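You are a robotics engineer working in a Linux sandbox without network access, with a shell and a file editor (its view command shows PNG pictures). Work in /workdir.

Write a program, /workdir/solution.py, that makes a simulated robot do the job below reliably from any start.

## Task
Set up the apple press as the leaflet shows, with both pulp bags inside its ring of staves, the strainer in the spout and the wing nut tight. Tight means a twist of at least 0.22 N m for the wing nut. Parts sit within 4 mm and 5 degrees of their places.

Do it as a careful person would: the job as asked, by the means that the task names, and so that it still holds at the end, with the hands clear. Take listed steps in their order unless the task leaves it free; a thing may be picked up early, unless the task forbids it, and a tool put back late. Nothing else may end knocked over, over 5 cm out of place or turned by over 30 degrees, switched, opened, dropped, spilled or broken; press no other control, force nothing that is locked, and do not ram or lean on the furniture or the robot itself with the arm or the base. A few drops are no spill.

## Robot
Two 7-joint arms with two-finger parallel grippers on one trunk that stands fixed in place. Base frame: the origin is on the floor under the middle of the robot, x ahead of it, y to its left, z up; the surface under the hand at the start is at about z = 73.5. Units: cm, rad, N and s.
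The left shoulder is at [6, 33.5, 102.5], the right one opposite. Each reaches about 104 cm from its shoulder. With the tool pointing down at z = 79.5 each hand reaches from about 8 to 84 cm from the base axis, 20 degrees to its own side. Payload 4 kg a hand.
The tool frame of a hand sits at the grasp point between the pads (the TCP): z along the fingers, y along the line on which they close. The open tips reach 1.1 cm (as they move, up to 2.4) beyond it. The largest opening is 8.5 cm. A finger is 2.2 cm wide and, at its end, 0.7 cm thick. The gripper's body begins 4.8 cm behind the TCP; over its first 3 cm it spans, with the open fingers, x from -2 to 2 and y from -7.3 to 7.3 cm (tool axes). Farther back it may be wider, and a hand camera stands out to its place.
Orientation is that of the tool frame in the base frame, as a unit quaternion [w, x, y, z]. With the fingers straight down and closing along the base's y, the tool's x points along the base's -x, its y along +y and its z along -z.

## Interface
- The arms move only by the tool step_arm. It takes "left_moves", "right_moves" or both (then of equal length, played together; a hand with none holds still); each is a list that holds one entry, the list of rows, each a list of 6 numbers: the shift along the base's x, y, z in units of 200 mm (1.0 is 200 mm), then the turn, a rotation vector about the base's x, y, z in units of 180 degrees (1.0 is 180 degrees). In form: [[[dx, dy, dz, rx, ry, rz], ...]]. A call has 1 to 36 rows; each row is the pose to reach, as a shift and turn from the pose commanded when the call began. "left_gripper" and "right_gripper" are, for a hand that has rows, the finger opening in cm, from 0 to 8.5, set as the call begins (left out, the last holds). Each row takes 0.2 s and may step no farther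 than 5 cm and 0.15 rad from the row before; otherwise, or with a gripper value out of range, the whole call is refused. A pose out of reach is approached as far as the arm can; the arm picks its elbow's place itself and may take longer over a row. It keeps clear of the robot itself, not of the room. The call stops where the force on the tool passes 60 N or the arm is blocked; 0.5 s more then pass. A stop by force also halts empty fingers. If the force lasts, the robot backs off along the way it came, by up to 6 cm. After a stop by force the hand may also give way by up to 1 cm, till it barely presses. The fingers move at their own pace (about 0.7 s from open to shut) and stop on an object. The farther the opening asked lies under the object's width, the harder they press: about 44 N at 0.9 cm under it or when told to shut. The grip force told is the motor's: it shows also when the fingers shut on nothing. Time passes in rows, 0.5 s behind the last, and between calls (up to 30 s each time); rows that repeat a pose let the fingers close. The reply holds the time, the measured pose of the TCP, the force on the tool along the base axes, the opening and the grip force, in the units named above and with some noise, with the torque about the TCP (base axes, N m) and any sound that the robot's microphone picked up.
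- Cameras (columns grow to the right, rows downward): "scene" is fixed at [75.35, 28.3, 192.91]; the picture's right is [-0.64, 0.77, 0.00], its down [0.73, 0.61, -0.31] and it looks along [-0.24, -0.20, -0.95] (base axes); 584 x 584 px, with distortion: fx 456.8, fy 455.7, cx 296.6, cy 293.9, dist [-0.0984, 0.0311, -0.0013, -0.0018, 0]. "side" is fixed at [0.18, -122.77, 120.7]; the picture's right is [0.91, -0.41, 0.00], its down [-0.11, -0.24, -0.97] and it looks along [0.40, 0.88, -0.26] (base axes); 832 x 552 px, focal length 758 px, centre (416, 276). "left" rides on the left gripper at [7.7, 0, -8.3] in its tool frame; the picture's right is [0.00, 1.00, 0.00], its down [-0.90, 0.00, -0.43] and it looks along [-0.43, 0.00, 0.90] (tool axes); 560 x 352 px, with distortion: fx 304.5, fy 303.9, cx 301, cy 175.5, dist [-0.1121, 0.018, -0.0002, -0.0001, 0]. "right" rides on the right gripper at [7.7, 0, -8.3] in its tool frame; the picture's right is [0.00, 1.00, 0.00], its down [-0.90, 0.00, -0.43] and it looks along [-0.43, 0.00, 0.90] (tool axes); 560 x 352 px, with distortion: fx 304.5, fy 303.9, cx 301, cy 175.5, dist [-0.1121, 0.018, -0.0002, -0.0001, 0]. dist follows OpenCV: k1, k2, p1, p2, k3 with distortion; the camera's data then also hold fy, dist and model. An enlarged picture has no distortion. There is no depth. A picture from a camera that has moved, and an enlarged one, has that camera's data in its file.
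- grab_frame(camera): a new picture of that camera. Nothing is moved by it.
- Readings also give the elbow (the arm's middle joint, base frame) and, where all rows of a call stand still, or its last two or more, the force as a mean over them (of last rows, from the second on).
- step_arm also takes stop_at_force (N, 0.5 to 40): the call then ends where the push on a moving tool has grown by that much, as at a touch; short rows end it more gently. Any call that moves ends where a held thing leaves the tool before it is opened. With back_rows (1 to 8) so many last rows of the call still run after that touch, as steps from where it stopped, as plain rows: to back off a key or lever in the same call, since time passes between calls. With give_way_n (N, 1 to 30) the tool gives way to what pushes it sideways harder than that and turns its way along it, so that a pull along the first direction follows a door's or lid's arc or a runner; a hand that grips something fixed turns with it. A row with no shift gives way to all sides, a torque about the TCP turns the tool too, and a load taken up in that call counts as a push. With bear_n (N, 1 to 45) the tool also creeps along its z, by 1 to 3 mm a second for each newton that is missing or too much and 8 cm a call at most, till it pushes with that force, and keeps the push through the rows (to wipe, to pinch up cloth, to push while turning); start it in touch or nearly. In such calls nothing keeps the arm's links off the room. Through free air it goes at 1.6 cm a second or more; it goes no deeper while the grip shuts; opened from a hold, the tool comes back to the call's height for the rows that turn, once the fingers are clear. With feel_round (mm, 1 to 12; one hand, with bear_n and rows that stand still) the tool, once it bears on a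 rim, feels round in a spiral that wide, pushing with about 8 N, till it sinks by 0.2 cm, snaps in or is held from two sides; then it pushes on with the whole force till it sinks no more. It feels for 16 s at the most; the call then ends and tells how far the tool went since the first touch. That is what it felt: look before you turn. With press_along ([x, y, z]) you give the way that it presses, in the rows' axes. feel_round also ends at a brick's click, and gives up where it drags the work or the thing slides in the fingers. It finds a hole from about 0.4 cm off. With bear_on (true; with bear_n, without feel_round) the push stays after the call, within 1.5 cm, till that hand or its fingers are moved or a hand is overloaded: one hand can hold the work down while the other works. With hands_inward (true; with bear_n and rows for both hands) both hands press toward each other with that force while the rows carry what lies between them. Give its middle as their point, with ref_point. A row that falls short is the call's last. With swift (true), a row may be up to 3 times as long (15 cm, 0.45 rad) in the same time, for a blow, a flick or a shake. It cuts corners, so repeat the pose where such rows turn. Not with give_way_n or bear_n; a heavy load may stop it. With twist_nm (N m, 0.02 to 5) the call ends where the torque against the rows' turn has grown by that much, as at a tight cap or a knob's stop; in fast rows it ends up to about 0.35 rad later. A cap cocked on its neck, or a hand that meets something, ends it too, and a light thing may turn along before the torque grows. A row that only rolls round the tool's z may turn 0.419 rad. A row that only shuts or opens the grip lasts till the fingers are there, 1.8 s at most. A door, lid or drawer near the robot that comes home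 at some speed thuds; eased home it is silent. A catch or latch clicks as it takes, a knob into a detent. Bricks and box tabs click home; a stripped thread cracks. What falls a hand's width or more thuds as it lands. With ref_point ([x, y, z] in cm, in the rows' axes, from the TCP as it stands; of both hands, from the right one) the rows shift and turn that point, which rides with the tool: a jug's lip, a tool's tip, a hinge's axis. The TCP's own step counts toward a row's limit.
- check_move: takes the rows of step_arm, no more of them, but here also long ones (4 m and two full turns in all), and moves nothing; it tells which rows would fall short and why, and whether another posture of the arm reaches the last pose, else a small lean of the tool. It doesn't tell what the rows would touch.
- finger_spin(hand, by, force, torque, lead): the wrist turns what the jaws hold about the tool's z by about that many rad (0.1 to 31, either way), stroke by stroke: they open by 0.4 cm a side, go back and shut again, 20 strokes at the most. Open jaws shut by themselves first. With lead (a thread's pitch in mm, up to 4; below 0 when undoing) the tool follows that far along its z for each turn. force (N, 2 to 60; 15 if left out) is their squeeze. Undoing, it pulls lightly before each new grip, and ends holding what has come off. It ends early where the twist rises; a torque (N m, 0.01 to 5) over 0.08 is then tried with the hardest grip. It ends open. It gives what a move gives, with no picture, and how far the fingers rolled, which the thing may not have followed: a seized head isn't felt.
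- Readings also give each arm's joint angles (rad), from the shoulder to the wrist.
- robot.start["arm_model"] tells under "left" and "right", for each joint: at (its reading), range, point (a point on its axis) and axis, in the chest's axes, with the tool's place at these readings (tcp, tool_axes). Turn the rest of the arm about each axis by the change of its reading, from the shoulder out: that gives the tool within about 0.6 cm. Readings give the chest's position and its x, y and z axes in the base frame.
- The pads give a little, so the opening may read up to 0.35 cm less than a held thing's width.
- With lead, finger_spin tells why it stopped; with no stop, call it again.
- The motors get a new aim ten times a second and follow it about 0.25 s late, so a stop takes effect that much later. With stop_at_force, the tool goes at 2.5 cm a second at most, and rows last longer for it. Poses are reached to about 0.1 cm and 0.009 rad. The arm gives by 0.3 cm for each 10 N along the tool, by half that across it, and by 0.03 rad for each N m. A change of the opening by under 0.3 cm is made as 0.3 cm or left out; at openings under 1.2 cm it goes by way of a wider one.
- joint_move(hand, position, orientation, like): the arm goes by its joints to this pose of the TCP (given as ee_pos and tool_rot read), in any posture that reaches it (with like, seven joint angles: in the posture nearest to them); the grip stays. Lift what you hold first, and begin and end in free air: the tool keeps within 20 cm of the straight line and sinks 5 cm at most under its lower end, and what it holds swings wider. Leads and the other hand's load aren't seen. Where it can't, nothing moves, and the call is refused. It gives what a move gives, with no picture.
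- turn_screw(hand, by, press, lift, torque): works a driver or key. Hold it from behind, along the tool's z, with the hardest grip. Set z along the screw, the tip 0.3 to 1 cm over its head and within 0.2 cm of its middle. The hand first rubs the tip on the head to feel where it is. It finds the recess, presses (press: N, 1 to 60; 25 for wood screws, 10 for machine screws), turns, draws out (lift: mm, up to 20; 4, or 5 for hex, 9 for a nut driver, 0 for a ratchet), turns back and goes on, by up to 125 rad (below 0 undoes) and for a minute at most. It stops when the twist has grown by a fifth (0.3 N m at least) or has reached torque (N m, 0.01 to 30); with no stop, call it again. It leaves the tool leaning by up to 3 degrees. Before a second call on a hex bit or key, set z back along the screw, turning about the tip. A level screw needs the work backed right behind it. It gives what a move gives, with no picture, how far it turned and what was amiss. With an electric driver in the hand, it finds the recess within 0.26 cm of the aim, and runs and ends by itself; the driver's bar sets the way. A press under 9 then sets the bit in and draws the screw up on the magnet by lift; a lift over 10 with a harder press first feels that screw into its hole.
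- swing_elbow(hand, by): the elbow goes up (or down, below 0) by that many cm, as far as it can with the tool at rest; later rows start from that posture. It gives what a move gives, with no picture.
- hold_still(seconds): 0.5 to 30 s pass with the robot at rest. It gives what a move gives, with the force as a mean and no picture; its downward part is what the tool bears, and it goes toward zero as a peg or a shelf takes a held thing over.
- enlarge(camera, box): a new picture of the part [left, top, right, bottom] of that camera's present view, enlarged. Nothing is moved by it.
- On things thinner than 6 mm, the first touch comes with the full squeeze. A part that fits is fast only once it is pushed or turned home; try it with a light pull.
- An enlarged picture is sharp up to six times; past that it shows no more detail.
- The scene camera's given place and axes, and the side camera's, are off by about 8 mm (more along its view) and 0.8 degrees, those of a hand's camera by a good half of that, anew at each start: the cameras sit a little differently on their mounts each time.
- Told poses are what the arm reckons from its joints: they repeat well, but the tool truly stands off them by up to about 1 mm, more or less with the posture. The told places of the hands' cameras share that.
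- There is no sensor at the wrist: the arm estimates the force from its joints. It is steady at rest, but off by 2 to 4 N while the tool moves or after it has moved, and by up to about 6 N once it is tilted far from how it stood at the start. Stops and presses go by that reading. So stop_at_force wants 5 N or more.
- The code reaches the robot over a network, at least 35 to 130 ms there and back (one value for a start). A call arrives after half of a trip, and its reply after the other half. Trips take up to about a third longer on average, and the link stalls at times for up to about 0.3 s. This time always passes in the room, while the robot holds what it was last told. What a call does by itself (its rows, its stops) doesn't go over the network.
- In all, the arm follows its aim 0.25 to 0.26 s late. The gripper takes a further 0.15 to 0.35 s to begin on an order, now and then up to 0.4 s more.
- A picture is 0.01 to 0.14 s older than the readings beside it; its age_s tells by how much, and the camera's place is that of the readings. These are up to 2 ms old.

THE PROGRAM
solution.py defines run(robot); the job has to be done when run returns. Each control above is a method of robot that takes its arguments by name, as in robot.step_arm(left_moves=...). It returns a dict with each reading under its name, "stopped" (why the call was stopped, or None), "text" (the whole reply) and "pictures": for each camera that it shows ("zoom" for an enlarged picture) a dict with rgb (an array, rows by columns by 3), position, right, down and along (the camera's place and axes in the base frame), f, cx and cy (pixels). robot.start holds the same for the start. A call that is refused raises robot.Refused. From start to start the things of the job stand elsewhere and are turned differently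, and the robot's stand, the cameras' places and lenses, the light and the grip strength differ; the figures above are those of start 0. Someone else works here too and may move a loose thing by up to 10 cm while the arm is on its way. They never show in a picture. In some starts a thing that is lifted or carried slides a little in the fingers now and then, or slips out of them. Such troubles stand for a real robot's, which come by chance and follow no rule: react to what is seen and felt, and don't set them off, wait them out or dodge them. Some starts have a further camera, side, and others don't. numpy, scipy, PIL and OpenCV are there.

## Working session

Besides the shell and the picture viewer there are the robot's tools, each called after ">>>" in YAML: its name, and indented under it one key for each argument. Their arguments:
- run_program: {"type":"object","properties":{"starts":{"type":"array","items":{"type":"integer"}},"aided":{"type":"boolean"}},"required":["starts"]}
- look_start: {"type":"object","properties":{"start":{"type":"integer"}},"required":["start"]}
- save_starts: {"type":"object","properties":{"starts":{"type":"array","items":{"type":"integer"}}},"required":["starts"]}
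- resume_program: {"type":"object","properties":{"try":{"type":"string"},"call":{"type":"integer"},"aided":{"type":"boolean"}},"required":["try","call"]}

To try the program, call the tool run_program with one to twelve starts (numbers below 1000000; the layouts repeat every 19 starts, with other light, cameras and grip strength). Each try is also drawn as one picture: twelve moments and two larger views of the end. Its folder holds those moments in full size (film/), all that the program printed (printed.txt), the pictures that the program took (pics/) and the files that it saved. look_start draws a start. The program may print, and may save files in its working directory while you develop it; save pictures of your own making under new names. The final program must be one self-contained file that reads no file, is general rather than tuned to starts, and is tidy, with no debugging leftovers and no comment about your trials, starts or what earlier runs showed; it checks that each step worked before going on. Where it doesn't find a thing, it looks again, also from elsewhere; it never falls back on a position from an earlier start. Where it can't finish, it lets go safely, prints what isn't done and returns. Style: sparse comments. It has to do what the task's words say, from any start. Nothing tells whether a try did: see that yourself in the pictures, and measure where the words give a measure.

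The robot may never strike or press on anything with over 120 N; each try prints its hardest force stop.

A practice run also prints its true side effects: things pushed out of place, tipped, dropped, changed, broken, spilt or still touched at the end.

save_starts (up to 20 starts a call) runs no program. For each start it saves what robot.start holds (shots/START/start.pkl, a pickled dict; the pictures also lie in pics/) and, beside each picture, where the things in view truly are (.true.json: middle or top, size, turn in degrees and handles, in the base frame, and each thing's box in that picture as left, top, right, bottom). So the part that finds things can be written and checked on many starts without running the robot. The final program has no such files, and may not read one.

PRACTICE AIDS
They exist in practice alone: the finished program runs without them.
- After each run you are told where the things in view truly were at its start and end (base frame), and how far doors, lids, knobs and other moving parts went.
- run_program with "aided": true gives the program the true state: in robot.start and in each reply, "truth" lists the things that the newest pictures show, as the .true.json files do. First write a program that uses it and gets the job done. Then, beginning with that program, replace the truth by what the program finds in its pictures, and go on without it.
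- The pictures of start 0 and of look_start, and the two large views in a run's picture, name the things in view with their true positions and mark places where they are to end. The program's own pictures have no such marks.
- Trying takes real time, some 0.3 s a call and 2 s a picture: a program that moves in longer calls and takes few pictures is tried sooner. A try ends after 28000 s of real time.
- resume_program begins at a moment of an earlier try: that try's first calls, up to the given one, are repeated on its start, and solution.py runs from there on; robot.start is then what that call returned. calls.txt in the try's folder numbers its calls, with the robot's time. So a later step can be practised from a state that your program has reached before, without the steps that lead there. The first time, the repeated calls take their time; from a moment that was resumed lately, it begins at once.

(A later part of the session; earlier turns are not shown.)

```bash
cd /workdir; cat src/30_vision.py src/35_hunt.py
```

```text
# ---------------------------------------------------------------- vision

FREE = np.eye(6)
ON_TABLE = FREE[[0, 1, 5]]
SPANS = (0.4, 0.3, 0.2, 0.15, 0.1, 0.07)


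def ramp(x, low, high):
    return np.clip((x - low) / (high - low), 0, 1)


class View:
    """A hand camera's picture without distortion, and where it was taken from."""

    def __init__(self, picture, tcp, gap, error, margin):
        rgb = np.ascontiguousarray(picture["rgb"])
        self.f, self.centre = picture["f"], np.array([picture["cx"], picture["cy"]])
        if picture.get("dist") is not None:
            K = np.array([[self.f, 0, picture["cx"]], [0, picture.get("fy", self.f), picture["cy"]], [0, 0, 1]])
            straight = K.copy()
            straight[1, 1] = self.f
            rgb = cv2.undistort(rgb, K, np.array(picture["dist"], float), None, straight)
        self.rgb = rgb
        self.img = cv2.GaussianBlur(rgb.astype(np.float32), (0, 0), 0.7)
        u, _, vt = np.linalg.svd(np.array([picture["right"], picture["down"], picture["along"]], float).T)
        self.tool = pose(tcp, u @ vt @ MOUNT[:3, :3].T)
        self.correct(error)
        self.blocked = np.ones(rgb.shape[:2], np.uint8)
        self.blocked[3:-3, 3:-3] = 0
        self.cover([apply(self.tool, prism(oblong(a + margin, b + margin, x, y), z0, z1 + margin))
                    for _, x, y, a, b, z0, z1 in hand_shape(round(gap, 1)).bulk[:10]])
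        self.maps, self.grains = {}, {}

    def correct(self, error):
        T = self.tool @ MOUNT @ error
        self.C, self.R = pos(T), T[:3, :3]

    def project(self, P):
        q = (P - self.C) @ self.R
        return q[..., :2] / np.maximum(q[..., 2:], 0.5) * self.f + self.centre

    def look_up(self, image, P):
        uv = np.rint(self.project(P)).astype(int)
        h, w = image.shape[:2]
        return image[np.clip(uv[..., 1], 0, h - 1), np.clip(uv[..., 0], 0, w - 1)]

    def sees(self, P):
        return self.look_up(self.blocked, P) == 0

    def cover(self, solids, mask=None):
        for solid in solids:
            hull = cv2.convexHull(np.clip(self.project(solid), -9000, 9000).astype(np.int32))
            cv2.fillConvexPoly(self.blocked if mask is None else mask, hull, 1)

    def without(self, things):
        """This picture with those things masked."""
        view, mask = copy.copy(self), self.blocked.copy()
        self.cover([apply(t.T, skin(block)) for t in things for block in t.shape.bulk], mask)
        view.blocked = cv2.dilate(mask, np.ones((7, 7), np.uint8))
        return view

    def colour(self, name):
        """Colour classes from 0 to 1, judged against the table's grey."""
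        if not self.maps:
            r, g, b = np.log(self.img + 6).transpose(2, 0, 1)
            grey = (r - b < 0.12) & (g > np.log(50)) & (g < np.log(215)) & (g - r < 0.25) & (self.blocked == 0)
            warm0, red0, light0 = [np.median(c[grey]) if grey.sum() > 200 else np.median(c) for c in (r - b, r - g, g)]
            bleached = ramp(g - light0, 0.2, 0.5) * (0.15 * (g - b - (warm0 - red0) > 0.06) + 0.3 * (self.img[..., 1] > 245))
            self.maps = dict(warm=ramp(r - b - warm0 + bleached, 0.1, 0.22), red=ramp(r - g - red0, 0.4, 0.6), dark=-g,
                             paper=ramp(np.maximum(r, g) - light0, 0.2, 0.4))
        return self.maps[name]

    def grain(self, blur):
        """Sharp edges as vectors of twice their angle, blurred by so many pixels."""
        if not self.grains:
            sharp = np.log(self.img + 20) - cv2.GaussianBlur(np.log(self.img + 20), (0, 0), 2.0)
            gx, gy = [cv2.Sobel(sharp, cv2.CV_32F, *order, scale=0.125) for order in ((1, 0), (0, 1))]
            xx, yy, xy = (gx * gx).sum(2), (gy * gy).sum(2), (gx * gy).sum(2)
            self.grains[0] = np.dstack([yy - xx, -2 * xy]) / (xx + yy + 6 * np.median(xx + yy) + 1e-5)[..., None]
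        blur = round(blur, 1)
        if blur not in self.grains:
            self.grains[blur] = cv2.GaussianBlur(self.grains[0], (0, 0), blur)
        return self.grains[blur]

    def hidden(self, P, things):
        """Which points lie in or behind these things."""
        rays = (self.C - P) / np.linalg.norm(self.C - P, axis=1)[:, None]
        out = np.zeros(len(P), bool)
        for thing in things:
            to_middle = thing.middle - P
            t = (to_middle * rays).sum(1)
            near = ~out & (np.linalg.norm(to_middle - t[:, None] * rays, axis=1) < thing.shape.radius)
            if near.any():
                M, t = inv(thing.T), np.maximum(t[near] - thing.shape.radius, 0.1)
                start, way = apply(M, P[near]), rays[near] @ M[:3, :3].T
                least = np.inf
                for _ in range(14):
                    d = thing.shape.distance(start + t[:, None] * way)
                    least, t = np.minimum(least, d), t + np.maximum(d, 0.15)
                out[near] = least < 0.02
        return out

    def edges(self, shape, T, things=()):
        """The shape's edges that this picture should show: points, directions and shades."""
        solids = [apply(T, s) for s in shape.solids]
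        E = shape.creases if (self.C - apply(T, shape.high)) @ T[:3, 2] > 0 else shape.under
        out = [np.c_[apply(T, E[:, :3]), E[:, 3:6] @ T[:3, :3].T, E[:, 6]]]
        for solid in solids:
            uv = self.project(solid).astype(np.float32)
            hull = cv2.convexHull(uv, returnPoints=False)[:, 0]
            P, D = along(solid[hull], 6.0, measure=uv[hull])
            others = np.zeros_like(self.blocked)
            depth = norm(solid.mean(0) - self.C)
            self.cover([s for s in solids if s is not solid and norm(s.mean(0) - self.C) < depth + 0.5], others)
            out.append(np.c_[P, D, np.zeros(len(P))][self.look_up(others, P) == 0])
        E = np.vstack(out)
        E = E[self.sees(E[:, :3])]
        return E[~self.hidden(E[:, :3], things)]

    def headings(self, P, Q):
        """The picture's directions from points P to Q."""
        d = self.project(Q) - self.project(P)
        return d / (np.linalg.norm(d, axis=-1, keepdims=True) + 1e-9)

    def backing(self, grain, P, d):
        """How strongly the picture shows an edge along d at P."""
        g = self.look_up(grain, P)
        return self.sees(P) * (g[..., 0] * (d[..., 0] ** 2 - d[..., 1] ** 2) + g[..., 1] * 2 * d[..., 0] * d[..., 1])

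    def support(self, shape, T, things=()):
        """The share of the shape's edges that the picture shows, in the direction where it is least."""
        E = self.edges(shape, T, things)
        P, d = E[:, :3], self.headings(E[:, :3], E[:, :3] + 0.01 * E[:, 3:6])
        shown = d[self.backing(self.grain(max(1.2, 0.035 * self.f / norm(pos(T) - self.C))), P, d) > 0.12]
        return np.linalg.eigvals(np.linalg.solve(d.T @ d + 0.5 * np.eye(2), shown.T @ shown)).real.min()

    def match(self, E, span):
        """For each edge point: the way across it, and how far that way the picture's edge lies."""
        P, D = E[:, :3], E[:, 3:6]
        across = np.cross(D, self.C - P)
        across /= np.linalg.norm(across, axis=1)[:, None] + 1e-9
        pixel = (P - self.C) @ self.R[:, 2] / self.f
        width = max(1.5, span / np.median(pixel))
        k = np.arange(-np.ceil(width) - 1, np.ceil(width) + 1.1, 0.5)
        profile = 0
        for j in (-1, 0, 1):
            Q = P[:, None] + pixel[:, None, None] * (across[:, None] * k[:, None] + j * D[:, None])
            uv = self.project(Q).astype(np.float32)
            profile = profile + cv2.remap(self.img, uv, None, cv2.INTER_LINEAR, borderMode=cv2.BORDER_REPLICATE) / 3
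        slope = profile[:, 2:] - profile[:, :-2]
        k = k[1:-1]
        strength = np.linalg.norm(slope, axis=2) * (E[:, 6:] * slope.sum(2) <= 0)
        mid = strength[:, 1:-1]
        merit = np.sqrt(mid) * (mid >= strength[:, 2:]) * (mid > strength[:, :-2]) * np.exp(-0.5 * (k[1:-1] / width) ** 2)
        i, j = np.arange(len(P)), merit.argmax(1) + 1
        a, b, c = strength[i, j - 1], strength[i, j], strength[i, j + 1]
        offset = (k[j] + 0.25 * (a - c) / np.minimum(a - 2 * b + c, -1e-6)) * pixel
        return across, offset, (merit.max(1) > 0) & (b > 5)


def fit(views, shape, T, things=(), spans=SPANS, freedom=None, about=None, start=0.0, arm=None):
    """Moves T along the twists in freedom till the shape's edges lie on the pictures' edges.

    The size of a twist tells how likely that move is. With arm, that hand's camera error is fitted too."""
    if freedom is None:
        freedom = ON_TABLE if shape.period or abs(T[2, 2]) < 0.999 else ON_TABLE[:2]
    pivot = apply(T, shape.middle) if about is None else about
    n = len(freedom)
    total = np.zeros(n) + start
    for span in spans:
        twist, rows, offsets = total @ freedom, [], []
        for view in views:
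            E = view.edges(shape, twisted(T, twist, pivot), things)
            if not len(E):
                continue
            m, offset, found = view.match(E, span)
            J = np.c_[m, np.cross(E[:, :3] - pivot - twist[:3], m)] @ freedom.T
            if arm:
                J = np.c_[J, -m @ view.R, -np.cross(E[:, :3] - view.C, m) @ view.R]
            rows.append(J[found])
            offsets.append(offset[found])
        if sum(map(len, rows)) < 12:
            break
        J, e = np.vstack(rows), np.concatenate(offsets)
        x = np.zeros(J.shape[1])
        for _ in range(8):
            w = 1 / (1 + ((e - J @ x) / (0.35 * span)) ** 2) ** 2
            x = np.linalg.solve(J.T @ (J * w[:, None]) + 0.02 * np.eye(len(x)), J.T @ (w * e) - 0.02 * np.r_[total, 0 * x[n:]])
        total += x[:n]
        if arm:
            arm.cam_error = arm.cam_error @ pose(x[n:-3], rot_v(x[-3:]))
            for view in views:
                view.correct(arm.cam_error)
    return twisted(T, total @ freedom, pivot)


def best_of(views, shape, T, poses, things, step):
    """Of poses near T, about step apart, the index of the one whose edges the pictures support most."""
    moves, scores = np.array(poses) @ inv(T), np.zeros(len(poses))
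    for view in views:
        E = view.edges(shape, T, things)
        grain = view.grain(max(0.8, 0.5 * step * view.f / norm(pos(T) - view.C)))
        for i in range(0, len(moves) if len(E) else 0, 500):
            M = moves[i:i + 500]
            P, Q = [X @ M[:, :3, :3].transpose(0, 2, 1) + M[:, None, :3, 3] for X in (E[:, :3], E[:, :3] + 0.01 * E[:, 3:6])]
            scores[i:i + 500] += view.backing(grain, P, view.headings(P, Q)).sum(1)
    return int(scores.argmax())


def fit_leaning(views, shape, T, things):
    """The pose near T of a part that may lean on its foot."""
    poses = [turned(T, (*turn, 0), pos(T)) for turn in grid((0, 0), rad(7.7), rad(0.7))]
    return fit(views, shape, poses[best_of(views, shape, T, poses, things, 0.14)], things, freedom=FREE * [1, 1, 0.1, 0.3, 0.3, 1])


def evidence(views, shape, T, things):
    """The support for a pose, leaving out the worst of several pictures; none where a like part is known to be."""
    if any(t.shape is shape and shape.distance(apply(inv(t.T) @ T, shape.middle)) < 0 for t in things):
        return 0.0
    return np.mean(sorted(view.support(shape, T, things) for view in views)[len(views) > 2:])


def template_scores(views, colour, borders, places, yaw, margin):
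    """How well the borders part a colour from the surroundings, for each place."""
    R = rot_z(yaw)[:2, :2]
    xy, normal = places[:, None] + borders[:, :2] @ R.T, borders[:, 2:4] @ R.T
    hits, seen = np.zeros(xy.shape[:2]), np.zeros(xy.shape[:2])
    for view in views:
        height = TABLE + np.where(((view.C[:2] - xy) * normal).sum(2) > 0, borders[:, 4], borders[:, 5])
        inner, outer = np.dstack([xy - margin * normal, height]), np.dstack([xy + 1.3 * margin * normal, height])
        valid = view.sees(inner) & view.sees(outer)
        a, b = view.look_up(view.colour(colour), inner), view.look_up(view.colour(colour), outer)
        hits += valid * (ramp(a - b, 0.03, 0.2) if colour == "dark" else a * (1 - b))
        seen += valid
    return (hits / np.maximum(seen, 1)).sum(1) / np.maximum((seen > 0).sum(1), 0.7 * len(borders))


def search(views, shape, centre, half, things=(), count=3):
    """The best poses on the table for a shape within a window, as (score, pose)."""
    posture = shape.posture
    score_at = functools.partial(template_scores, views, shape.colour, posture.borders)
    places, inside = grid(centre, half, 0.8), np.linalg.norm(posture.borders[:, :2], axis=1).min()
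    for thing in things:
        level = TABLE + (FLOOR if thing.shape is PAN else 1)
        places = places[thing.shape.distance(apply(inv(thing.T), np.c_[places, np.full(len(places), level)])) > 0.7 * inside]
    found = []
    for yaw in posture.yaws:
        near = places
        if len(posture.core):
            core = apply(flat(z=TABLE + posture.borders[:, 5].mean(), yaw=yaw), np.c_[posture.core, np.zeros(len(posture.core))])
            core = np.c_[places, np.zeros(len(places))][:, None] + core
            seen = np.array([v.sees(core) for v in views])
            hits = np.array([v.look_up(v.colour(shape.colour), core) for v in views]) * seen
            near = places[hits.sum((0, 2)) > 0.55 * seen.sum((0, 2)) + 0.3]
        if len(near):
            scores = score_at(near, yaw, 0.55)
            found += [(scores[i], near[i], yaw) for i in np.argsort(-scores)[:60]]
    peaks = []
    for _, xy, yaw in sorted(found, key=lambda f: -f[0]):
        if len(peaks) < count and all(norm(xy - other) > 1.2 * shape.radius for other, _ in peaks):
            peaks.append((xy, yaw))
    out = []
    for xy, yaw in peaks:
        for window, step, turn, margin in ((0.8, 0.27, rad(4), 0.35), (0.24, 0.12, rad(1.5), 0.22)):
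            near = grid(xy, window, step)
            tries = yaw + turn * np.arange(-2, 3) if len(posture.yaws) > 1 else np.zeros(1)
            if shape is PAN and margin > 0.3:
                tries = np.arange(0, 2 * PI, turn)
            scores = np.array([score_at(near, a, margin) for a in tries])
            i, j = np.nonzero(scores >= scores.max() - 0.005)
            xy, yaw = near[j].mean(0), tries[i[0]] + wrap(tries[i] - tries[i[0]]).mean()
        out.append((float(score_at(xy[None], yaw, 0.5)[0]), flat(*xy, TABLE, yaw) @ posture.local))
    return sorted(out, key=lambda o: -o[0])


def hoop_pose(views, T, things):
    """The hoop near T: first its ring, then its lugs, by their edges alone."""
    poses = [shifted(T, (x, y, 0)) for x, y in grid((0, 0), 2.1, 0.14)]
    T = poses[best_of(views, HOOP, T, poses, things, 0.14)]
    poses = [T @ flat(yaw=a) for a in rad(np.arange(0, 180, 0.7))]
    return poses[best_of(views, LUGS, T, poses, (), 0.14)]


def holes_down(views, T, things):
    """The strainer's pose with its foot at the end where the pictures show its holes."""
    ends = []
    for z in (0.95, 2.85):
        x, z = grid((0, z), (0.9, 0.6), 0.1).T
        P = apply(T, np.c_[x, 0 * x, z])
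        busy = [np.linalg.norm(v.look_up(v.grain(0.5), P), axis=1)[v.sees(P) & ~v.hidden(P, things)]
                for v in views if abs(unit(v.C - pos(T)) @ T[:3, 1]) > 0.4]
        ends.append(np.concatenate(busy + [np.full(30, 0.2)]).mean())
    return T @ STRAINER.flip if ends[1] > ends[0] else T


# ---------------------------------------------------------------- finding a part that has fallen

@functools.lru_cache(None)
def wires_of(shape):
    """Points on a shape's sharp edges, from its middle: place, direction and the two faces' normals."""
    out = [np.c_[shape.creases[:, :6], np.tile(UP, (len(shape.creases), 2))]]
    for solid in shape.solids:
        hull = ConvexHull(solid)
        N = hull.equations[:, :3]
        for i, j in itertools.product(range(len(N)), range(3)):
            k = hull.neighbors[i, j]
            if k > i and N[i] @ N[k] < 0.85:
                a, b = solid[np.delete(hull.simplices[i], j)]
                n = int(norm(b - a) / 0.1) + 1
                P = a + np.outer((np.arange(n) + 0.5) / n, b - a)
                out.append(np.c_[P, np.tile(np.r_[unit(b - a), N[i], N[k]], (n, 1))])
    return np.vstack(out) - np.r_[shape.middle, np.zeros(9)]


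class Field:
    """The distance from the known things, on a grid over a part of the table."""
    STEP = 0.25

    def __init__(self, centre, half, things):
        self.origin = np.r_[centre[:2] - half, TABLE + 0.1]
        self.d = np.ones((int(2 * half / self.STEP),) * 2 + (84,), np.float32)
        for thing in things:
            corners, vague = apply(thing.T, thing.shape.cloud), 1.0 * (thing.shape in (LEAFLET, JUG))
            low, high = self.index(corners.min(0) - 2), self.index(corners.max(0) + 2) + 1
            part = self.d[tuple(map(slice, low, high))]
            layer = np.indices((1,) + part.shape[1:])[:, 0].transpose(1, 2, 0) + low
            for i in range(len(part)):
                d = thing.shape.distance(apply(inv(thing.T), self.origin + self.STEP * (layer + [i, 0, 0])))
                part[i] = np.minimum(part[i], np.maximum(d - vague, -0.1) if vague else d)

    def index(self, P):
        return np.clip(np.rint((P - self.origin) / self.STEP).astype(int), 0, np.array(self.d.shape) - 1)

    def at(self, P):
        return self.d[tuple(np.moveaxis(self.index(P), -1, 0))]


def edge_points(views, field, count=1500):
    """Points in free space at which the pictures agree on an edge, and the edges' directions."""
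    P = field.origin + field.STEP * np.argwhere(field.d > 0.2)
    strong = [(np.linalg.norm(v.grain(1), axis=2) > 0.2) & (v.blocked == 0) for v in views]
    P = P[sum(v.look_up(s, P).astype(int) for v, s in zip(views, strong)) >= min(3, len(views))]
    scatter = 0
    for v in views:
        g = v.look_up(v.grain(1), P)
        a = 0.5 * np.arctan2(g[:, 1], g[:, 0])
        n = np.cross(np.c_[np.cos(a), np.sin(a)] @ v.R[:, :2].T, P - v.C)
        n *= np.sqrt(np.linalg.norm(g, axis=1) / (n * n).sum(1))[:, None]
        scatter = scatter + n[:, :, None] * n[:, None]
    D = np.linalg.eigh(scatter)[1][:, :, 0]
    merit = sum(np.minimum(0.5, v.backing(v.grain(1), P + t * D, v.headings(P, P + 0.01 * D)))
                for v in views for t in (-0.6, -0.3, 0, 0.3, 0.6))
    best = spread(P, merit, 1.5, 6)[:count]
    return P[best], D[best]


def spread(P, merit, size, each):
    """The indices of the best points, with only so many in each cube of a size."""
    taken, chosen = collections.Counter(), []
    for i in np.argsort(-merit)[:20000]:
        cube = tuple(P[i] // size)
        taken[cube] += 1
        if taken[cube] <= each:
            chosen.append(i)
    return np.array(chosen, int)


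def random_frames(D, rng):
    """Rotations whose x lies along D."""
    Y = np.cross(D, rng.normal(size=D.shape))
    Y /= np.linalg.norm(Y, axis=1)[:, None]
    return np.stack([D, Y, np.cross(D, Y)], axis=2)


def wire_scores(views, field, wires, blur, p, R):
    """How well the pictures back the wires at each pose; a part neither floats nor lies in other things."""
    scores = []
    for i in range(0, len(p), 2000):
        P, D, A, B = [wires[:, k:k + 3] @ R[i:i + 2000].transpose(0, 2, 1) for k in (0, 3, 6, 9)]
        P = P + p[i:i + 2000, None]
        room, height = field.at(P), P[..., 2] - TABLE
        total = -8 * (np.maximum(0, -0.15 - room) + np.maximum(0, -0.1 - height))
        for v in views:
            facing = np.maximum(((v.C - P) * A).sum(2), ((v.C - P) * B).sum(2)) > 0
            total = total + facing * ((room > 0.1) * v.backing(v.grain(blur), P, v.headings(P, P + 0.01 * D)) - 0.03)
        scores.append(total.mean(1) - 0.2 * np.clip(np.minimum(room, height).min(1) - 0.3, 0, 1))
    return np.concatenate(scores)


def hunt(views, shape, centre, half, things, count=6, tries=120000):
    """Likely poses of a part that may lie any way round: its edges are laid on those seen, then refined."""
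    rng, field, W = np.random.default_rng(0), Field(centre, half, things), wires_of(shape)
    seeds, ways = edge_points(views, field)
    if not len(seeds):
        return []
    i, j = rng.integers(len(seeds), size=tries), rng.integers(len(W), size=tries)
    R = random_frames(ways[i] * rng.choice([-1, 1], (tries, 1)), rng) @ random_frames(W[j, 3:6], rng).transpose(0, 2, 1)
    p = seeds[i] - (R @ W[j, :3, None])[..., 0]
    for blur, keep, each, points in ((2.5, 500, 12, 40), (2.5, 160, 6, 90), (1.8, 70, 4, 150), (1.2, 30, 3, 200)):
        score = functools.partial(wire_scores, views, field, W[rng.permutation(len(W))[:points]], blur)
        s = score(p, R)
        best = spread(p, s, 2.0, each)[:keep]
        p, R, s = p[best], R[best], s[best]
        for _ in range(40):
            step = 0.12 * blur * rng.random((len(p), 1))
            turn = step * rng.normal(size=p.shape) * rng.choice([0.3, 1, 3], step.shape) / shape.radius
            q, S = p + step * rng.normal(size=p.shape), Rotation.from_rotvec(turn).as_matrix() @ R
            t = score(q, S)
            p[t > s], R[t > s], s = q[t > s], S[t > s], np.maximum(s, t)
    return [shape.head_up(pose(p[k] - R[k] @ shape.middle, R[k])) for k in spread(p, s, 0.7, 1)[:count]]


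def fit_freely(views, shape, T, things):
    """The better of two fits, with its evidence: in all six ways, and flat on the table."""
    T = fit(views, shape, T, things, SPANS, FREE)
    axis = max(np.vstack([T[:3, :3].T, -T[:3, :3].T]), key=lambda a: a[2])
    level = turned(T, unit(np.cross(axis, UP) + 1e-9) * np.arccos(min(axis[2], 1)), apply(T, shape.middle))
    level = fit(views, shape, raised(level, -shape.foot(level)), things)
    fits = [(evidence(views, shape, P, things) + bonus, P) for P, bonus in ((shape.head_up(T), 0), (shape.head_up(level), 0.03))]
    return max(fits, key=lambda f: f[0])
```

```bash
cd /workdir; cat src/40_motion.py src/45_grasps.py src/50_scene.py
```

```text
# ---------------------------------------------------------------- free paths and viewpoints

CLUTTER = Shape("whatever may have been moved", [box(90, 120, 0, 3.0, 60)])
CLUTTER.cloud = CLUTTER.cloud[:0]


class Bench:
    """The two arms among the things on the table."""

    def __init__(self, robot):
        self.left, self.right = self.arms = Arm(robot, "left"), Arm(robot, "right")
        self.things, self.lost, self.parked = [], [], set()

    def others(self, *apart):
        return [t for t in self.things if t not in apart and t not in self.lost]

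    def partner(self, arm):
        return self.left if arm is self.right else self.right

    def room(self, arm, gap, T, enough):
        """The clearance of a hand, with what it holds, at a pose."""
        things = self.others(arm.held) + [Thing(CLUTTER, flat(z=TABLE)), self.partner(arm).body]
        least = clearance(hand_shape(round(gap, 1)), T, things, enough)
        return clearance(arm.held.shape, T @ arm.held.local, things, least) if arm.held else least

    def ascent(self, arm, T, gap):
        """Poses up from T as far as the arm gets, leaning toward its shoulder or away where it needs that."""
        poses, axis, lean = [T], unit(np.cross(UP, arm.shoulder - pos(T))), 0
        limit = max(1.2, min(arm.solve(T)[1], 3) + 0.3)
        for height in np.arange(2.5, 127 - T[2, 3], 2.5):
            for lean in lean + np.array([0, 3, -3, 6, -6, 10, -10, 15, -15]):
                P = turned(raised(T, height), rad(lean) * axis, pos(T) + height * UP)
                if arm.solve(P)[1] < limit and (lean == 0 or self.room(arm, gap, P, 0.2) >= 0.2):
                    poses.append(P)
                    break
            else:
                break
        return poses

    def route(self, arm, goal, gap):
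        """The lowest way up, across by the joints and down that keeps clear of everything."""
        ends, best = (self.ascent(arm, arm.aim, arm.gap), self.ascent(arm, goal, gap)), (0, None)
        for level in np.arange(min(arm.T[2, 3], goal[2, 3], 120) + 1.2, 128, 2.5):
            up, down = [[T for T in poses if T[2, 3] < level] or poses[:1] for poses in ends]
            q0, q1 = arm.solve(up[-1])[0] if len(up) > 1 else arm.q, arm.solve(down[-1])[0]
            least = 3.5
            for T in arm.arc(up[-1], q0, down[-1], q1) if q1 is not None else ():
                least = self.room(arm, gap, T, least)
                if least <= best[0]:
                    break
            if least > best[0] and q1 is not None:
                best = least, (up, down[::-1], q1)
            if best[0] >= 3.5:
                break
        if best[0] <= max(0, 0.9 * min(self.room(arm, gap, T, 1) for T in (arm.T, goal))):
            raise Trouble("no free way for the %s arm" % arm.side)
        return best[1]

    def travel(self, arm, goal, gap=None, alone=True):
        """Takes a hand to a pose, with the other arm out of the way; gap is the opening to arrive with."""
        if alone:
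            self.park(self.partner(arm))
        self.parked.discard(arm)
        up, down, q = self.route(arm, goal, gap or arm.gap)
        while len(up) > 1:
            arm.move(*up[1:])
            arm.expect(up[-1])
            up, down, q = self.route(arm, goal, gap or arm.gap)
        arm.jaws(gap or arm.gap)
        arm.swing(down[0], q)
        if len(down) > 1:
            arm.move(*down[1:])
            arm.expect(goal)

    def park(self, arm):
        if arm not in self.parked:
            self.travel(arm, pose((30, 54 * arm.sign, 110), hand_rot(PI)), alone=False)
            self.parked.add(arm)

    def viewpoints(self, arm, point, distance, tilts=(0, 12, 24, 36), sides=(0,)):
        """Poses from which the hand's camera faces a point, as (cost, pose), cheapest first.

        The camera is tilted toward the shoulder, or so many degrees to a side of it."""
        axis, found = unit(np.cross(UP, arm.shoulder - point)), []
        for tilt, side, yaw in itertools.product(rad(tilts), rad(sides), rad(np.arange(0, 360, 20))):
            R = rot_v(tilt * rot_z(side) @ axis) @ hand_rot(yaw, CAMERA_PITCH) @ MOUNT[:3, :3]
            T = pose(point - distance * R[:, 2], R) @ inv(MOUNT)
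            q, cost = arm.solve(T)
            if cost < 1.5:
                found.append((cost + 2 * tilt - abs(side) + 0.1 * abs(q[4:] - arm.q[4:]).sum(), T))
        return (f for f in sorted(found, key=lambda f: f[0]) if self.room(arm, WIDE, f[1], 3.5) >= 3.5)

    def overlook(self, point, distance=34):
        """Brings a camera above a point and returns its arm."""
        options = [(cost + 0.3 * (arm in self.parked), T, arm) for arm in self.arms
                   for cost, T in itertools.islice(self.viewpoints(arm, point, distance), 1)]
        if not options:
            raise Trouble("no camera gets a view of the place")
        _, T, arm = min(options, key=lambda o: o[0])
        self.travel(arm, T, WIDE)
        return arm

    def look_round(self, point, distance, points=None):
        """Pictures of a place from above and from three sides."""
        arm = self.overlook(point, distance)
        views = [arm.view(points)]
        for sides in ((110, 85, 60), (0,), (-110, -85, -60)):
            for _, T in itertools.islice(self.viewpoints(arm, point, distance, (27, 37), sides), 1):
                self.travel(arm, T)
                views.append(arm.view(points))
        return views


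# ---------------------------------------------------------------- grasps

HOVER = 5.0
Grasp = collections.namedtuple("Grasp", "tool width before after cost")
# A part rests at T; the hand has it slack higher. It clears the site along pull and then up by rise, the open hand along way.
Site = collections.namedtuple("Site", "T holder place cost slack rise pull way", defaults=(None, ANYWHERE, 0, 0, HOVER, 0 * UP, UP))
Plan = collections.namedtuple("Plan", "cost arm thing grasp start goal onward", defaults=(None,))


def grasps(point, yaw, pad, openings, pitches, cost=0.0, frame=np.eye(4)):
    """Tool poses in a part's frame with the point pad behind the tips; openings: on the part, before and after."""
    rotations = [hand_rot(yaw, pitch) for pitch in rad(pitches)]
    return [Grasp(frame @ pose(point - R[:, 2] * (reach(openings[0]) - pad), R), *openings, cost) for R in rotations]


def by_faces(point, pad, openings, cost, pitches=np.arange(-180, 180, 22.5)):
    """Grasps that close along a part's z, from all round."""
    return [g for way in (1, -1) for g in grasps((0, 0, 0), 0, pad, openings, way * np.r_[pitches], cost, pose(point, rot_v((way * PI / 2, 0, 0))))]


def slanted(height, yaw, depth, openings, pitches, cost):
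    """Grasps for a lying part: the fingers' lower corners reach depth beyond its axis."""
    out = []
    for pitch, way in itertools.product(pitches, (1, -1)):
        point = rot_z(yaw) @ [way * (1.1 * np.cos(rad(pitch)) - depth), 0, height]
        out += grasps(point, yaw, 0, openings, [way * pitch], cost)
    return out


LEANS = np.array([0, -10, 10, -20, 20, -30, 30, -40, 40, 50])
SLANTS = np.array([40, 50, 60, 75, 90])
ALL_ROUND = np.arange(-180, 180, 22.5)
GRASPS = {
    STRAINER: grasps((0, 0, 3.2), PI / 2, 0.6, (2.6, 3.8, 3.3), LEANS) + grasps((0, 0, 3.2), 0, 0.6, (0.3, 1.8, 1.5), LEANS, 1)
    + [g for height, cost in ((2.6, 1), (1.1, 2)) for yaw, openings in ((PI / 2, (2.6, 4.0, 3.3)), (0, (0.3, 1.8, 1.5)))
       for g in slanted(height, yaw, 0.17, openings, SLANTS, cost)],
    STAVE: grasps((0, 0, 10.2), 0, 0.85, (1.2, 2.6, 1.9), LEANS) + grasps((0, 0, 10.2), PI / 2, 0.85, (2.2, 3.4, 2.9), LEANS, 1.5)
    + [g for height, pitches, cost in ((8.8, SLANTS, 1), (7.0, (50, 70, 90), 2), (5.5, (70, 90), 2.5))
       for yaw, openings in ((PI / 2, (2.2, 3.6, 2.9)), (0, (1.2, 2.6, 1.9))) for g in slanted(height, yaw, 0.5, openings, pitches, cost)],
    BAG: [g for side, way, (off, before, cost) in itertools.product((1, -1), (1, -1), ((1.9, 5.6, 0), (2.3, 5.6, 0.4), (2.2, 4.3, 2)))
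          for g in grasps((0, side * off, 5.0), way * PI / 2, 0.85, (3.9, before, 4.25), side * way * np.array([12, 20, 28, 36]), cost)]
    + grasps((0, 0, 4.8), PI / 2, 0.85, (4.05, 5.6, 4.7), LEANS[:7], 1) + grasps((0, 0, 4.8), -PI / 2, 0.85, (4.05, 5.6, 4.7), LEANS[:7], 1)
    + [g for y, cost in ((2.2, 1), (-2.2, 1), (0, 1.5)) for g in by_faces((-0.3, y, 3), 0.9, (6.0, 7.4, 6.8), cost)],
    HOOP: [g for (yaw, cost), x, frame in itertools.product(((PI, 0), (0, 2)), (8.35, 8.6), (np.eye(4), HOOP.flip)) for g in
           grasps((x, 0, 1.0), yaw, 0.6, (1.4, 3.0, 2.4), LEANS, cost + 2 * (x - 8.35), frame)],
    PLATE: grasps((0, 0, 2.7), 0, 0.7, (3.2, 4.6, 3.9), LEANS) + by_faces((0, 3.9, 0.7), 0.9, (1.4, 2.8, 2.4), 2),
    BLOCK: grasps((0, 0, 2.5), 0, 1.0, (4.8, 6.4, 5.6), np.r_[LEANS, -50, 60, 70]) + by_faces((0, 0, 1.8), 0.6, (3.6, 5.0, 4.4), 1, [0]),
    WASHER: [g for tips, cost in ((-0.35, 0), (0, 1), (0.12, 3)) for g in grasps((0, 0, tips), 0, 0, (3.2, 4.4, 4.0), LEANS[:7], cost)],
    NUT: grasps((0, 0, 2.1), PI / 2, 0.7, (8.0, WIDE, WIDE), (60, 70, 50, 30, 10, 0))
    + grasps((0, 0, 2.1), PI / 2, 0.7, (8.0, WIDE, WIDE), (80, 90, 110, -10, -30, -50, -60, -70, -90, -110), 1.5)
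    + grasps((0, 0, 1.7), PI / 2, 0.7, (8.0, WIDE, WIDE), (135, 160, 180, -160, -135), 1.5)
    + grasps((0, 0, 1.3), 0, 0.7, (2.78, 4.2, 3.5), LEANS, 1) + grasps((2.9, 0, 2.1), 0, 0.7, (0.7, 2.2, 1.8), ALL_ROUND, 2)
    + grasps((3.3, 0, 2.6), 0, 0.45, (0.7, 1.6, 1.5), LEANS, 3.5)
    + by_faces((0, 0, 1.07), 0.7, (2.13, 3.4, 2.9), 1, (0, 12, -12)),
}


def ways_off(tool):
    """The ways by which an open hand may come and go: up along the fingers' faces, or backward."""
    closing, ahead = tool[:3, 1], tool[:3, 2]
    return [unit(UP - closing[2] * closing), -ahead] if abs(closing[2]) < 0.7 else [unit(-ahead * [1, 1, 0])]


def hand_room(grasp, gap, site, things):
    """The clearance, up to 0.8, of a hand that opens so wide at a site, and its best way off."""
    tool = raised(site.T, site.slack) @ grasp.tool

    def least_along(opening, shifts, least):
        for shift in shifts:
            if least > 0:
                T = shifted(tool, shift) @ flat(z=reach(grasp.width) - reach(opening))
                least = clearance(hand_shape(opening), T, things, least)
        return least

    over_table = apply(tool @ flat(z=reach(grasp.width) - reach(gap)), hand_shape(gap).cloud)[:, 2].min() - TABLE
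    room = least_along(gap, [0 * UP], min(0.8, over_table + 0.15))
    room = least_along(grasp.width, [site.pull + h * UP for h in (0.5, 2, 4, 7)], room)
    return max(((least_along(gap, np.outer((1.5, 3, HOVER, 8), way), room) - 0.03 * k, way)
                for k, way in enumerate(ways_off(tool))), key=lambda o: o[0])


def shaft(shape, T, things):
    """How far a part has to rise from this pose to be clear of the other things."""
    return next((h + 1 for h in range(26, 5, -1) if clearance(shape, raised(T, h), things, 1.2) < 1.2), 6)


def starts_of(thing, pan):
    """The thing's site, in each of its like poses; from under the pan it is drawn out sideways."""
    pull = 0 * UP
    while thing.middle[2] < TABLE + 4 and any(clearance(thing.shape, shifted(thing.T, pull + h * UP), [pan], 0.5) < 0.3
                                              for h in range(2, 8)):
        pull += unit((thing.middle - pos(pan.T)) * [1, 1, 0])
    return [Site(T, thing.holder, thing.place or ANYWHERE, pull=pull) for T in thing.shape.likes(thing.T)]


def goals_of(shape, sites, things):
    """Every way to set a part at one of these sites."""
    goals = []
    for site in sites:
        if site.holder:
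            site = site._replace(rise=shaft(shape, site.T, things))
        poses = [site.T @ spin for spin in spins(0)] if site.place.landmark is SPINDLE else shape.likes(site.T)
        goals += [site._replace(T=T, slack=slack, cost=site.cost + 3 * k) for k, slack in enumerate(site.place.slack) for T in poses]
    return goals


def best_site(arm, grasp, gap, sites, things, bound):
    """The site at which a hand works most easily with this grasp, and the cost; None if that is over bound."""
    options = []
    for site in sites:
        tool = raised(site.T, site.slack) @ grasp.tool
        lean = PI - tilt_of(tool)
        cost = site.cost + lean * (lean + 0.3)
        if lean < rad(95) and cost < bound:
            options.append((cost, arm.solve(tool)[1], tool, site))
    best = bound, None
    for cost, strain, tool, site in sorted(options, key=lambda o: o[0] + o[1]):
        if cost + strain >= best[0]:
            break
        cost += max(strain, arm.solve(shifted(tool, site.pull + site.rise * UP))[1])
        if cost < best[0]:
            room, way = hand_room(grasp, gap, site, things)
            if room > 0.08 and cost + 4 * (0.8 - room) ** 2 < best[0]:
                best = cost + 4 * (0.8 - room) ** 2, site._replace(way=way)
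    return best


def plan_move(holds, thing, starts, goals, things):
    """The cheapest way to bring a part to one of the goals, or None; holds lists (arm, grasp, cost)."""
    best, alone = Plan(16.0, *[None] * 5), [Thing(thing.shape, np.eye(4))]
    for arm, grasp, cost in holds:
        if cost < best.cost and clearance(hand_shape(grasp.before), grasp.tool, alone, 1) > 0.04:
            taking, start = best_site(arm, grasp, grasp.before, starts, things, best.cost - cost)
            if start:
                setting, goal = best_site(arm, grasp, grasp.after, goals, things, best.cost - cost - taking)
                if goal:
                    best = Plan(cost + taking + setting, arm, thing, grasp, start, goal)
    return best if best.arm else None


# ---------------------------------------------------------------- finding the parts

TABLE_WINDOW = (52, 12), (32, 66)
BACK_WINDOW = (85, 15), (25, 60)
SURE, CERTAIN = 0.45, 0.75


def misfit(T, site):
    """How far a part at T is from its home in a site, where 1 is too far; only the bags and the hoop have play there."""
    shape = site.place.shape
    shift = apply(T, shape.middle) - apply(site.T, shape.middle)
    angle = tilt_of(T) if shape is NUT or not shape.period else min(norm(difference(T, P)[1]) for P in shape.likes(site.T))
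    distance, degrees = (0.4, 5) if shape in (BAG, HOOP) else (0.55, 9)
    return max(norm(shift[:2]) / distance, angle / rad(degrees), shift[2] / 0.35, -shift[2] / 1.5)


class Scene(Bench):
    def __init__(self, robot):
        super().__init__(robot)
        self.pan = self.outline = None

    def add(self, shape, T):
        thing = Thing(shape, T)
        self.things.append(thing)
        if shape in (RACK, TRAY):
            self.things += [Thing(place.shape, place.local, thing, place) for place in PLACES[shape]]
        return thing

    def every(self, shape):
        return [t for t in self.things if t.shape is shape]

    def inside(self, holder):
        return [t for t in self.things if t.holder is holder]

    def sites(self, shape, *kinds):
        """The empty places for a shape in holders of these kinds."""
        return [Site(holder.T @ place.local, holder, place) for kind in kinds for holder in self.every(kind)
                for place in PLACES[kind] if place.shape is shape and not any(t.place is place for t in self.inside(holder))]

    def survey(self, shift):
        """Pictures of the whole table from above, with the arms that took them."""
        rows, views = [(41, 15), (52, 4), (66, -9)], []
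        for arm, y, stops in ((self.right, -26, rows), (self.left, 16, rows), (self.left, 52, rows[::-1])):
            for x, back in stops:
                R = hand_rot(PI + rad(2 * shift), CAMERA_PITCH - rad(back))
                self.travel(arm, pose(np.array([x - abs(shift) / 2, y + shift, 120]) - R @ pos(MOUNT), R), WIDE)
                views.append((arm, arm.view()))
        return views

    def calibrate(self, arm):
        """Finds how the camera sits on the hand from several views of the pan."""
        options, chosen, views = list(self.viewpoints(arm, pos(self.pan.T) + SOCKET_TOP * UP, 38, (15, 25, 35))), [], []
        if not options:
            return False
        for _ in range(5):
            chosen.append(max(options, key=lambda o: min([norm(difference(o[1], T)[1]) for T in chosen] + [2]) - 0.2 * o[0])[1])
        for T in sorted(chosen, key=lambda T: arm.solve(T)[0][6]):
            self.travel(arm, T)
            views.append(arm.view(apply(self.pan.T, PAN.creases[:, :3])))
        T = fit(views, PAN, self.pan.T, spans=(0.9, 0.7, 0.5, 0.4, 0.3, 0.2, 0.15, 0.1, 0.08, 0.08), arm=arm)
        self.pan.move(blend(self.pan.T, T, 0.5) if any(a.calibrated for a in self.arms) else T)
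        arm.calibrated = min(view.support(PAN, T) for view in views) > SURE
        return arm.calibrated

    def find_pan(self):
        """Finds the pan and calibrates both cameras on it; returns pictures of the whole table."""
        for shift in (0, 7, -7):
            self.things, self.lost = [], []
            for arm in self.arms:
                arm.cam_error, arm.calibrated = np.eye(4), False
            survey = self.survey(shift)
            for _, T in search([view for _, view in survey], PAN, *TABLE_WINDOW)[:1]:
                self.pan = self.add(PAN, T)
                if all(self.calibrate(arm) for arm in self.arms):
                    for arm, view in survey:
                        view.correct(arm.cam_error)
                    return [view for _, view in survey]
        raise Hopeless("the pan is not to be found")

    def take_stock(self):
        views, missing = self.find_pan(), []
        for shape in (LEAFLET, JUG, RACK, RACK, PLATE, TRAY, NUT, BAG, BAG, HOOP, BLOCK):
            fixture = shape in (LEAFLET, JUG)
            found = search(views, shape, *(BACK_WINDOW if fixture else TABLE_WINDOW), self.things)
            if found and found[0][0] > (0.45 if fixture else 0.3):
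                self.add(shape, found[0][1])
            elif not fixture:
                missing.append(shape)
        for thing in sorted(self.inside(None), key=lambda t: -t.middle[1]):
            if thing.shape not in (PAN, LEAFLET, JUG) and not self.inspect(thing):
                self.lost.append(thing)
        self.outline = cv2.convexHull(np.array([t.T[:2, 3] for t in self.others()], np.float32))
        self.lost += [self.add(shape, self.pan.T) for shape in missing]

    def confirm(self, thing, view, spans=SPANS):
        """Fits a thing to a picture; keeps the result if the picture bears it out."""
        others = self.others(thing) + [arm.body for arm in self.arms if arm.held is thing]
        T = fit([view], thing.shape, thing.T, others, spans)
        support = view.support(thing.shape, T, others)
        if support < 0.8 and thing.shape not in PLACES:
            tilted = fit_leaning([view], thing.shape, T, others)
            support, T = max((support, T), (view.support(thing.shape, tilted, others) - 0.15, tilted), key=lambda f: f[0])
        if support > SURE:
            thing.move(T)
        return support > SURE

    def inspect(self, thing):
        """A close look from above; of a rack or tray also which way round it stands."""
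        contents = self.inside(thing) if thing is not self.pan else []
        view = self.overlook(thing.middle).view(np.vstack([t.surround(1.5) for t in [thing] + contents]))
        if thing.shape is HOOP:
            thing.move(hoop_pose([view], thing.T, self.others(thing)))
        if not self.confirm(thing, view, (0.7, 0.5) + SPANS):
            return False
        if contents:
            def backing(T):
                return sum(view.support(t.shape, fit([view], t.shape, T @ t.local)) for t in contents)
            thing.move(max(thing.shape.likes(thing.T), key=backing))
        return True

    def examine(self, thing):
        """Close pictures from several sides tell how a part lies and whether it sits in a place; returns the evidence."""
        shape, others = thing.shape, self.others(thing)
        views = self.look_round(thing.middle, 32, thing.surround(1.5))
        starts = [thing.T, thing.T @ shape.flip] + hunt(views, shape, thing.middle, shape.radius + 2, others, 3)
        sure, T = max((fit_freely(views, shape, T, others) for T in starts), key=lambda f: f[0])
        thing.put(holes_down(views, T, others) if shape is STRAINER else T)
        for site in self.sites(shape, *PLACES):
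            if sure > SURE and misfit(thing.T, site) < 1:
                thing.put(thing.T, site.holder, site.place)
        return sure

    def guesses(self, thing, point):
        """Poses near a point at which the pictures suggest the thing, the likeliest first."""
        views, shape, others = self.look_round(point, 38), thing.shape, self.others(thing, *self.inside(thing))
        poses = [T for score, T in search(views, shape, point, 22, others) if score > 0.3] if shape.posture else []
        if shape in PLACES:
            return poses
        seated = [fit_leaning(views, shape, site.T, others) for site in self.sites(shape, *PLACES) if norm(pos(site.T) - point) < 25]
        found = [(evidence(views, shape, T, others) + 0.08, T) for T in seated]
        for T in poses + hunt(views, shape, point, 22, others):
            found.append(fit_freely(views, shape, hoop_pose(views, T, others) if shape is HOOP else T, others))
        for T in hunt([view.without(others) for view in views], shape, point, 22, others, 2):
            sure, T = fit_freely(views, shape, T, others)
            found.append((sure + 0.2, T))
        found = [(sure, T, apply(T, shape.middle)) for sure, T in sorted(found, key=lambda f: -f[0]) if sure > 0.25]
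        return [T for k, (_, T, middle) in enumerate(found) if all(norm(middle - f[2]) > 1.5 for f in found[:k])][:4]

    def locate(self, thing):
        """Looks for a thing round its last place, then all over the table."""
        holder = thing.holder
        if holder and not self.inspect(holder):
            self.locate(holder)
        last, best = thing.middle[:2], (SURE, None)
        for x, y in [last, *sorted(grid((54, 17), (14, 56), 28), key=lambda xy: norm(xy - last))]:
            with contextlib.suppress(Trouble):
                for T in self.guesses(thing, np.array([x, y, TABLE + 3])):
                    thing.put(T)
                    sure = self.inspect(thing) if thing.shape in PLACES else self.examine(thing)
                    if sure > CERTAIN:
                        return
                    best = max(best, (sure, (thing.T, thing.holder, thing.place)), key=lambda b: b[0])
        if not best[1]:
            raise Hopeless("the %s is not to be found" % thing.shape.name)
        thing.put(*best[1])

    def inland(self, point):
        """How far a point lies inside the outline of the things as they first stood, and so on the table."""
        return cv2.pointPolygonTest(self.outline, floats(point[:2]), True)

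    def free_spots(self, thing):
        """Points on the table with room for a part."""
        points = np.array([(*xy, TABLE) for xy in grid(*TABLE_WINDOW, 2.0) if self.inland(xy) > 2])
        room = np.min([t.shape.distance(apply(inv(t.T), points + z * UP)) for t in self.others(thing) for z in (1, 5)], axis=0)
        room -= thing.shape.radius
        merit = np.minimum(room, 12) - 0.15 * abs(np.array([self.strain(p) for p in points]) - 52)
        spots = []
        for i in np.argsort(-merit):
            if room[i] > 1.5 and all(norm(points[i] - spot) > 14 for spot in spots):
                spots.append(points[i])
        return spots[:4]

    def strain(self, point):
        return min(norm((point - arm.shoulder)[:2]) for arm in self.arms)
```

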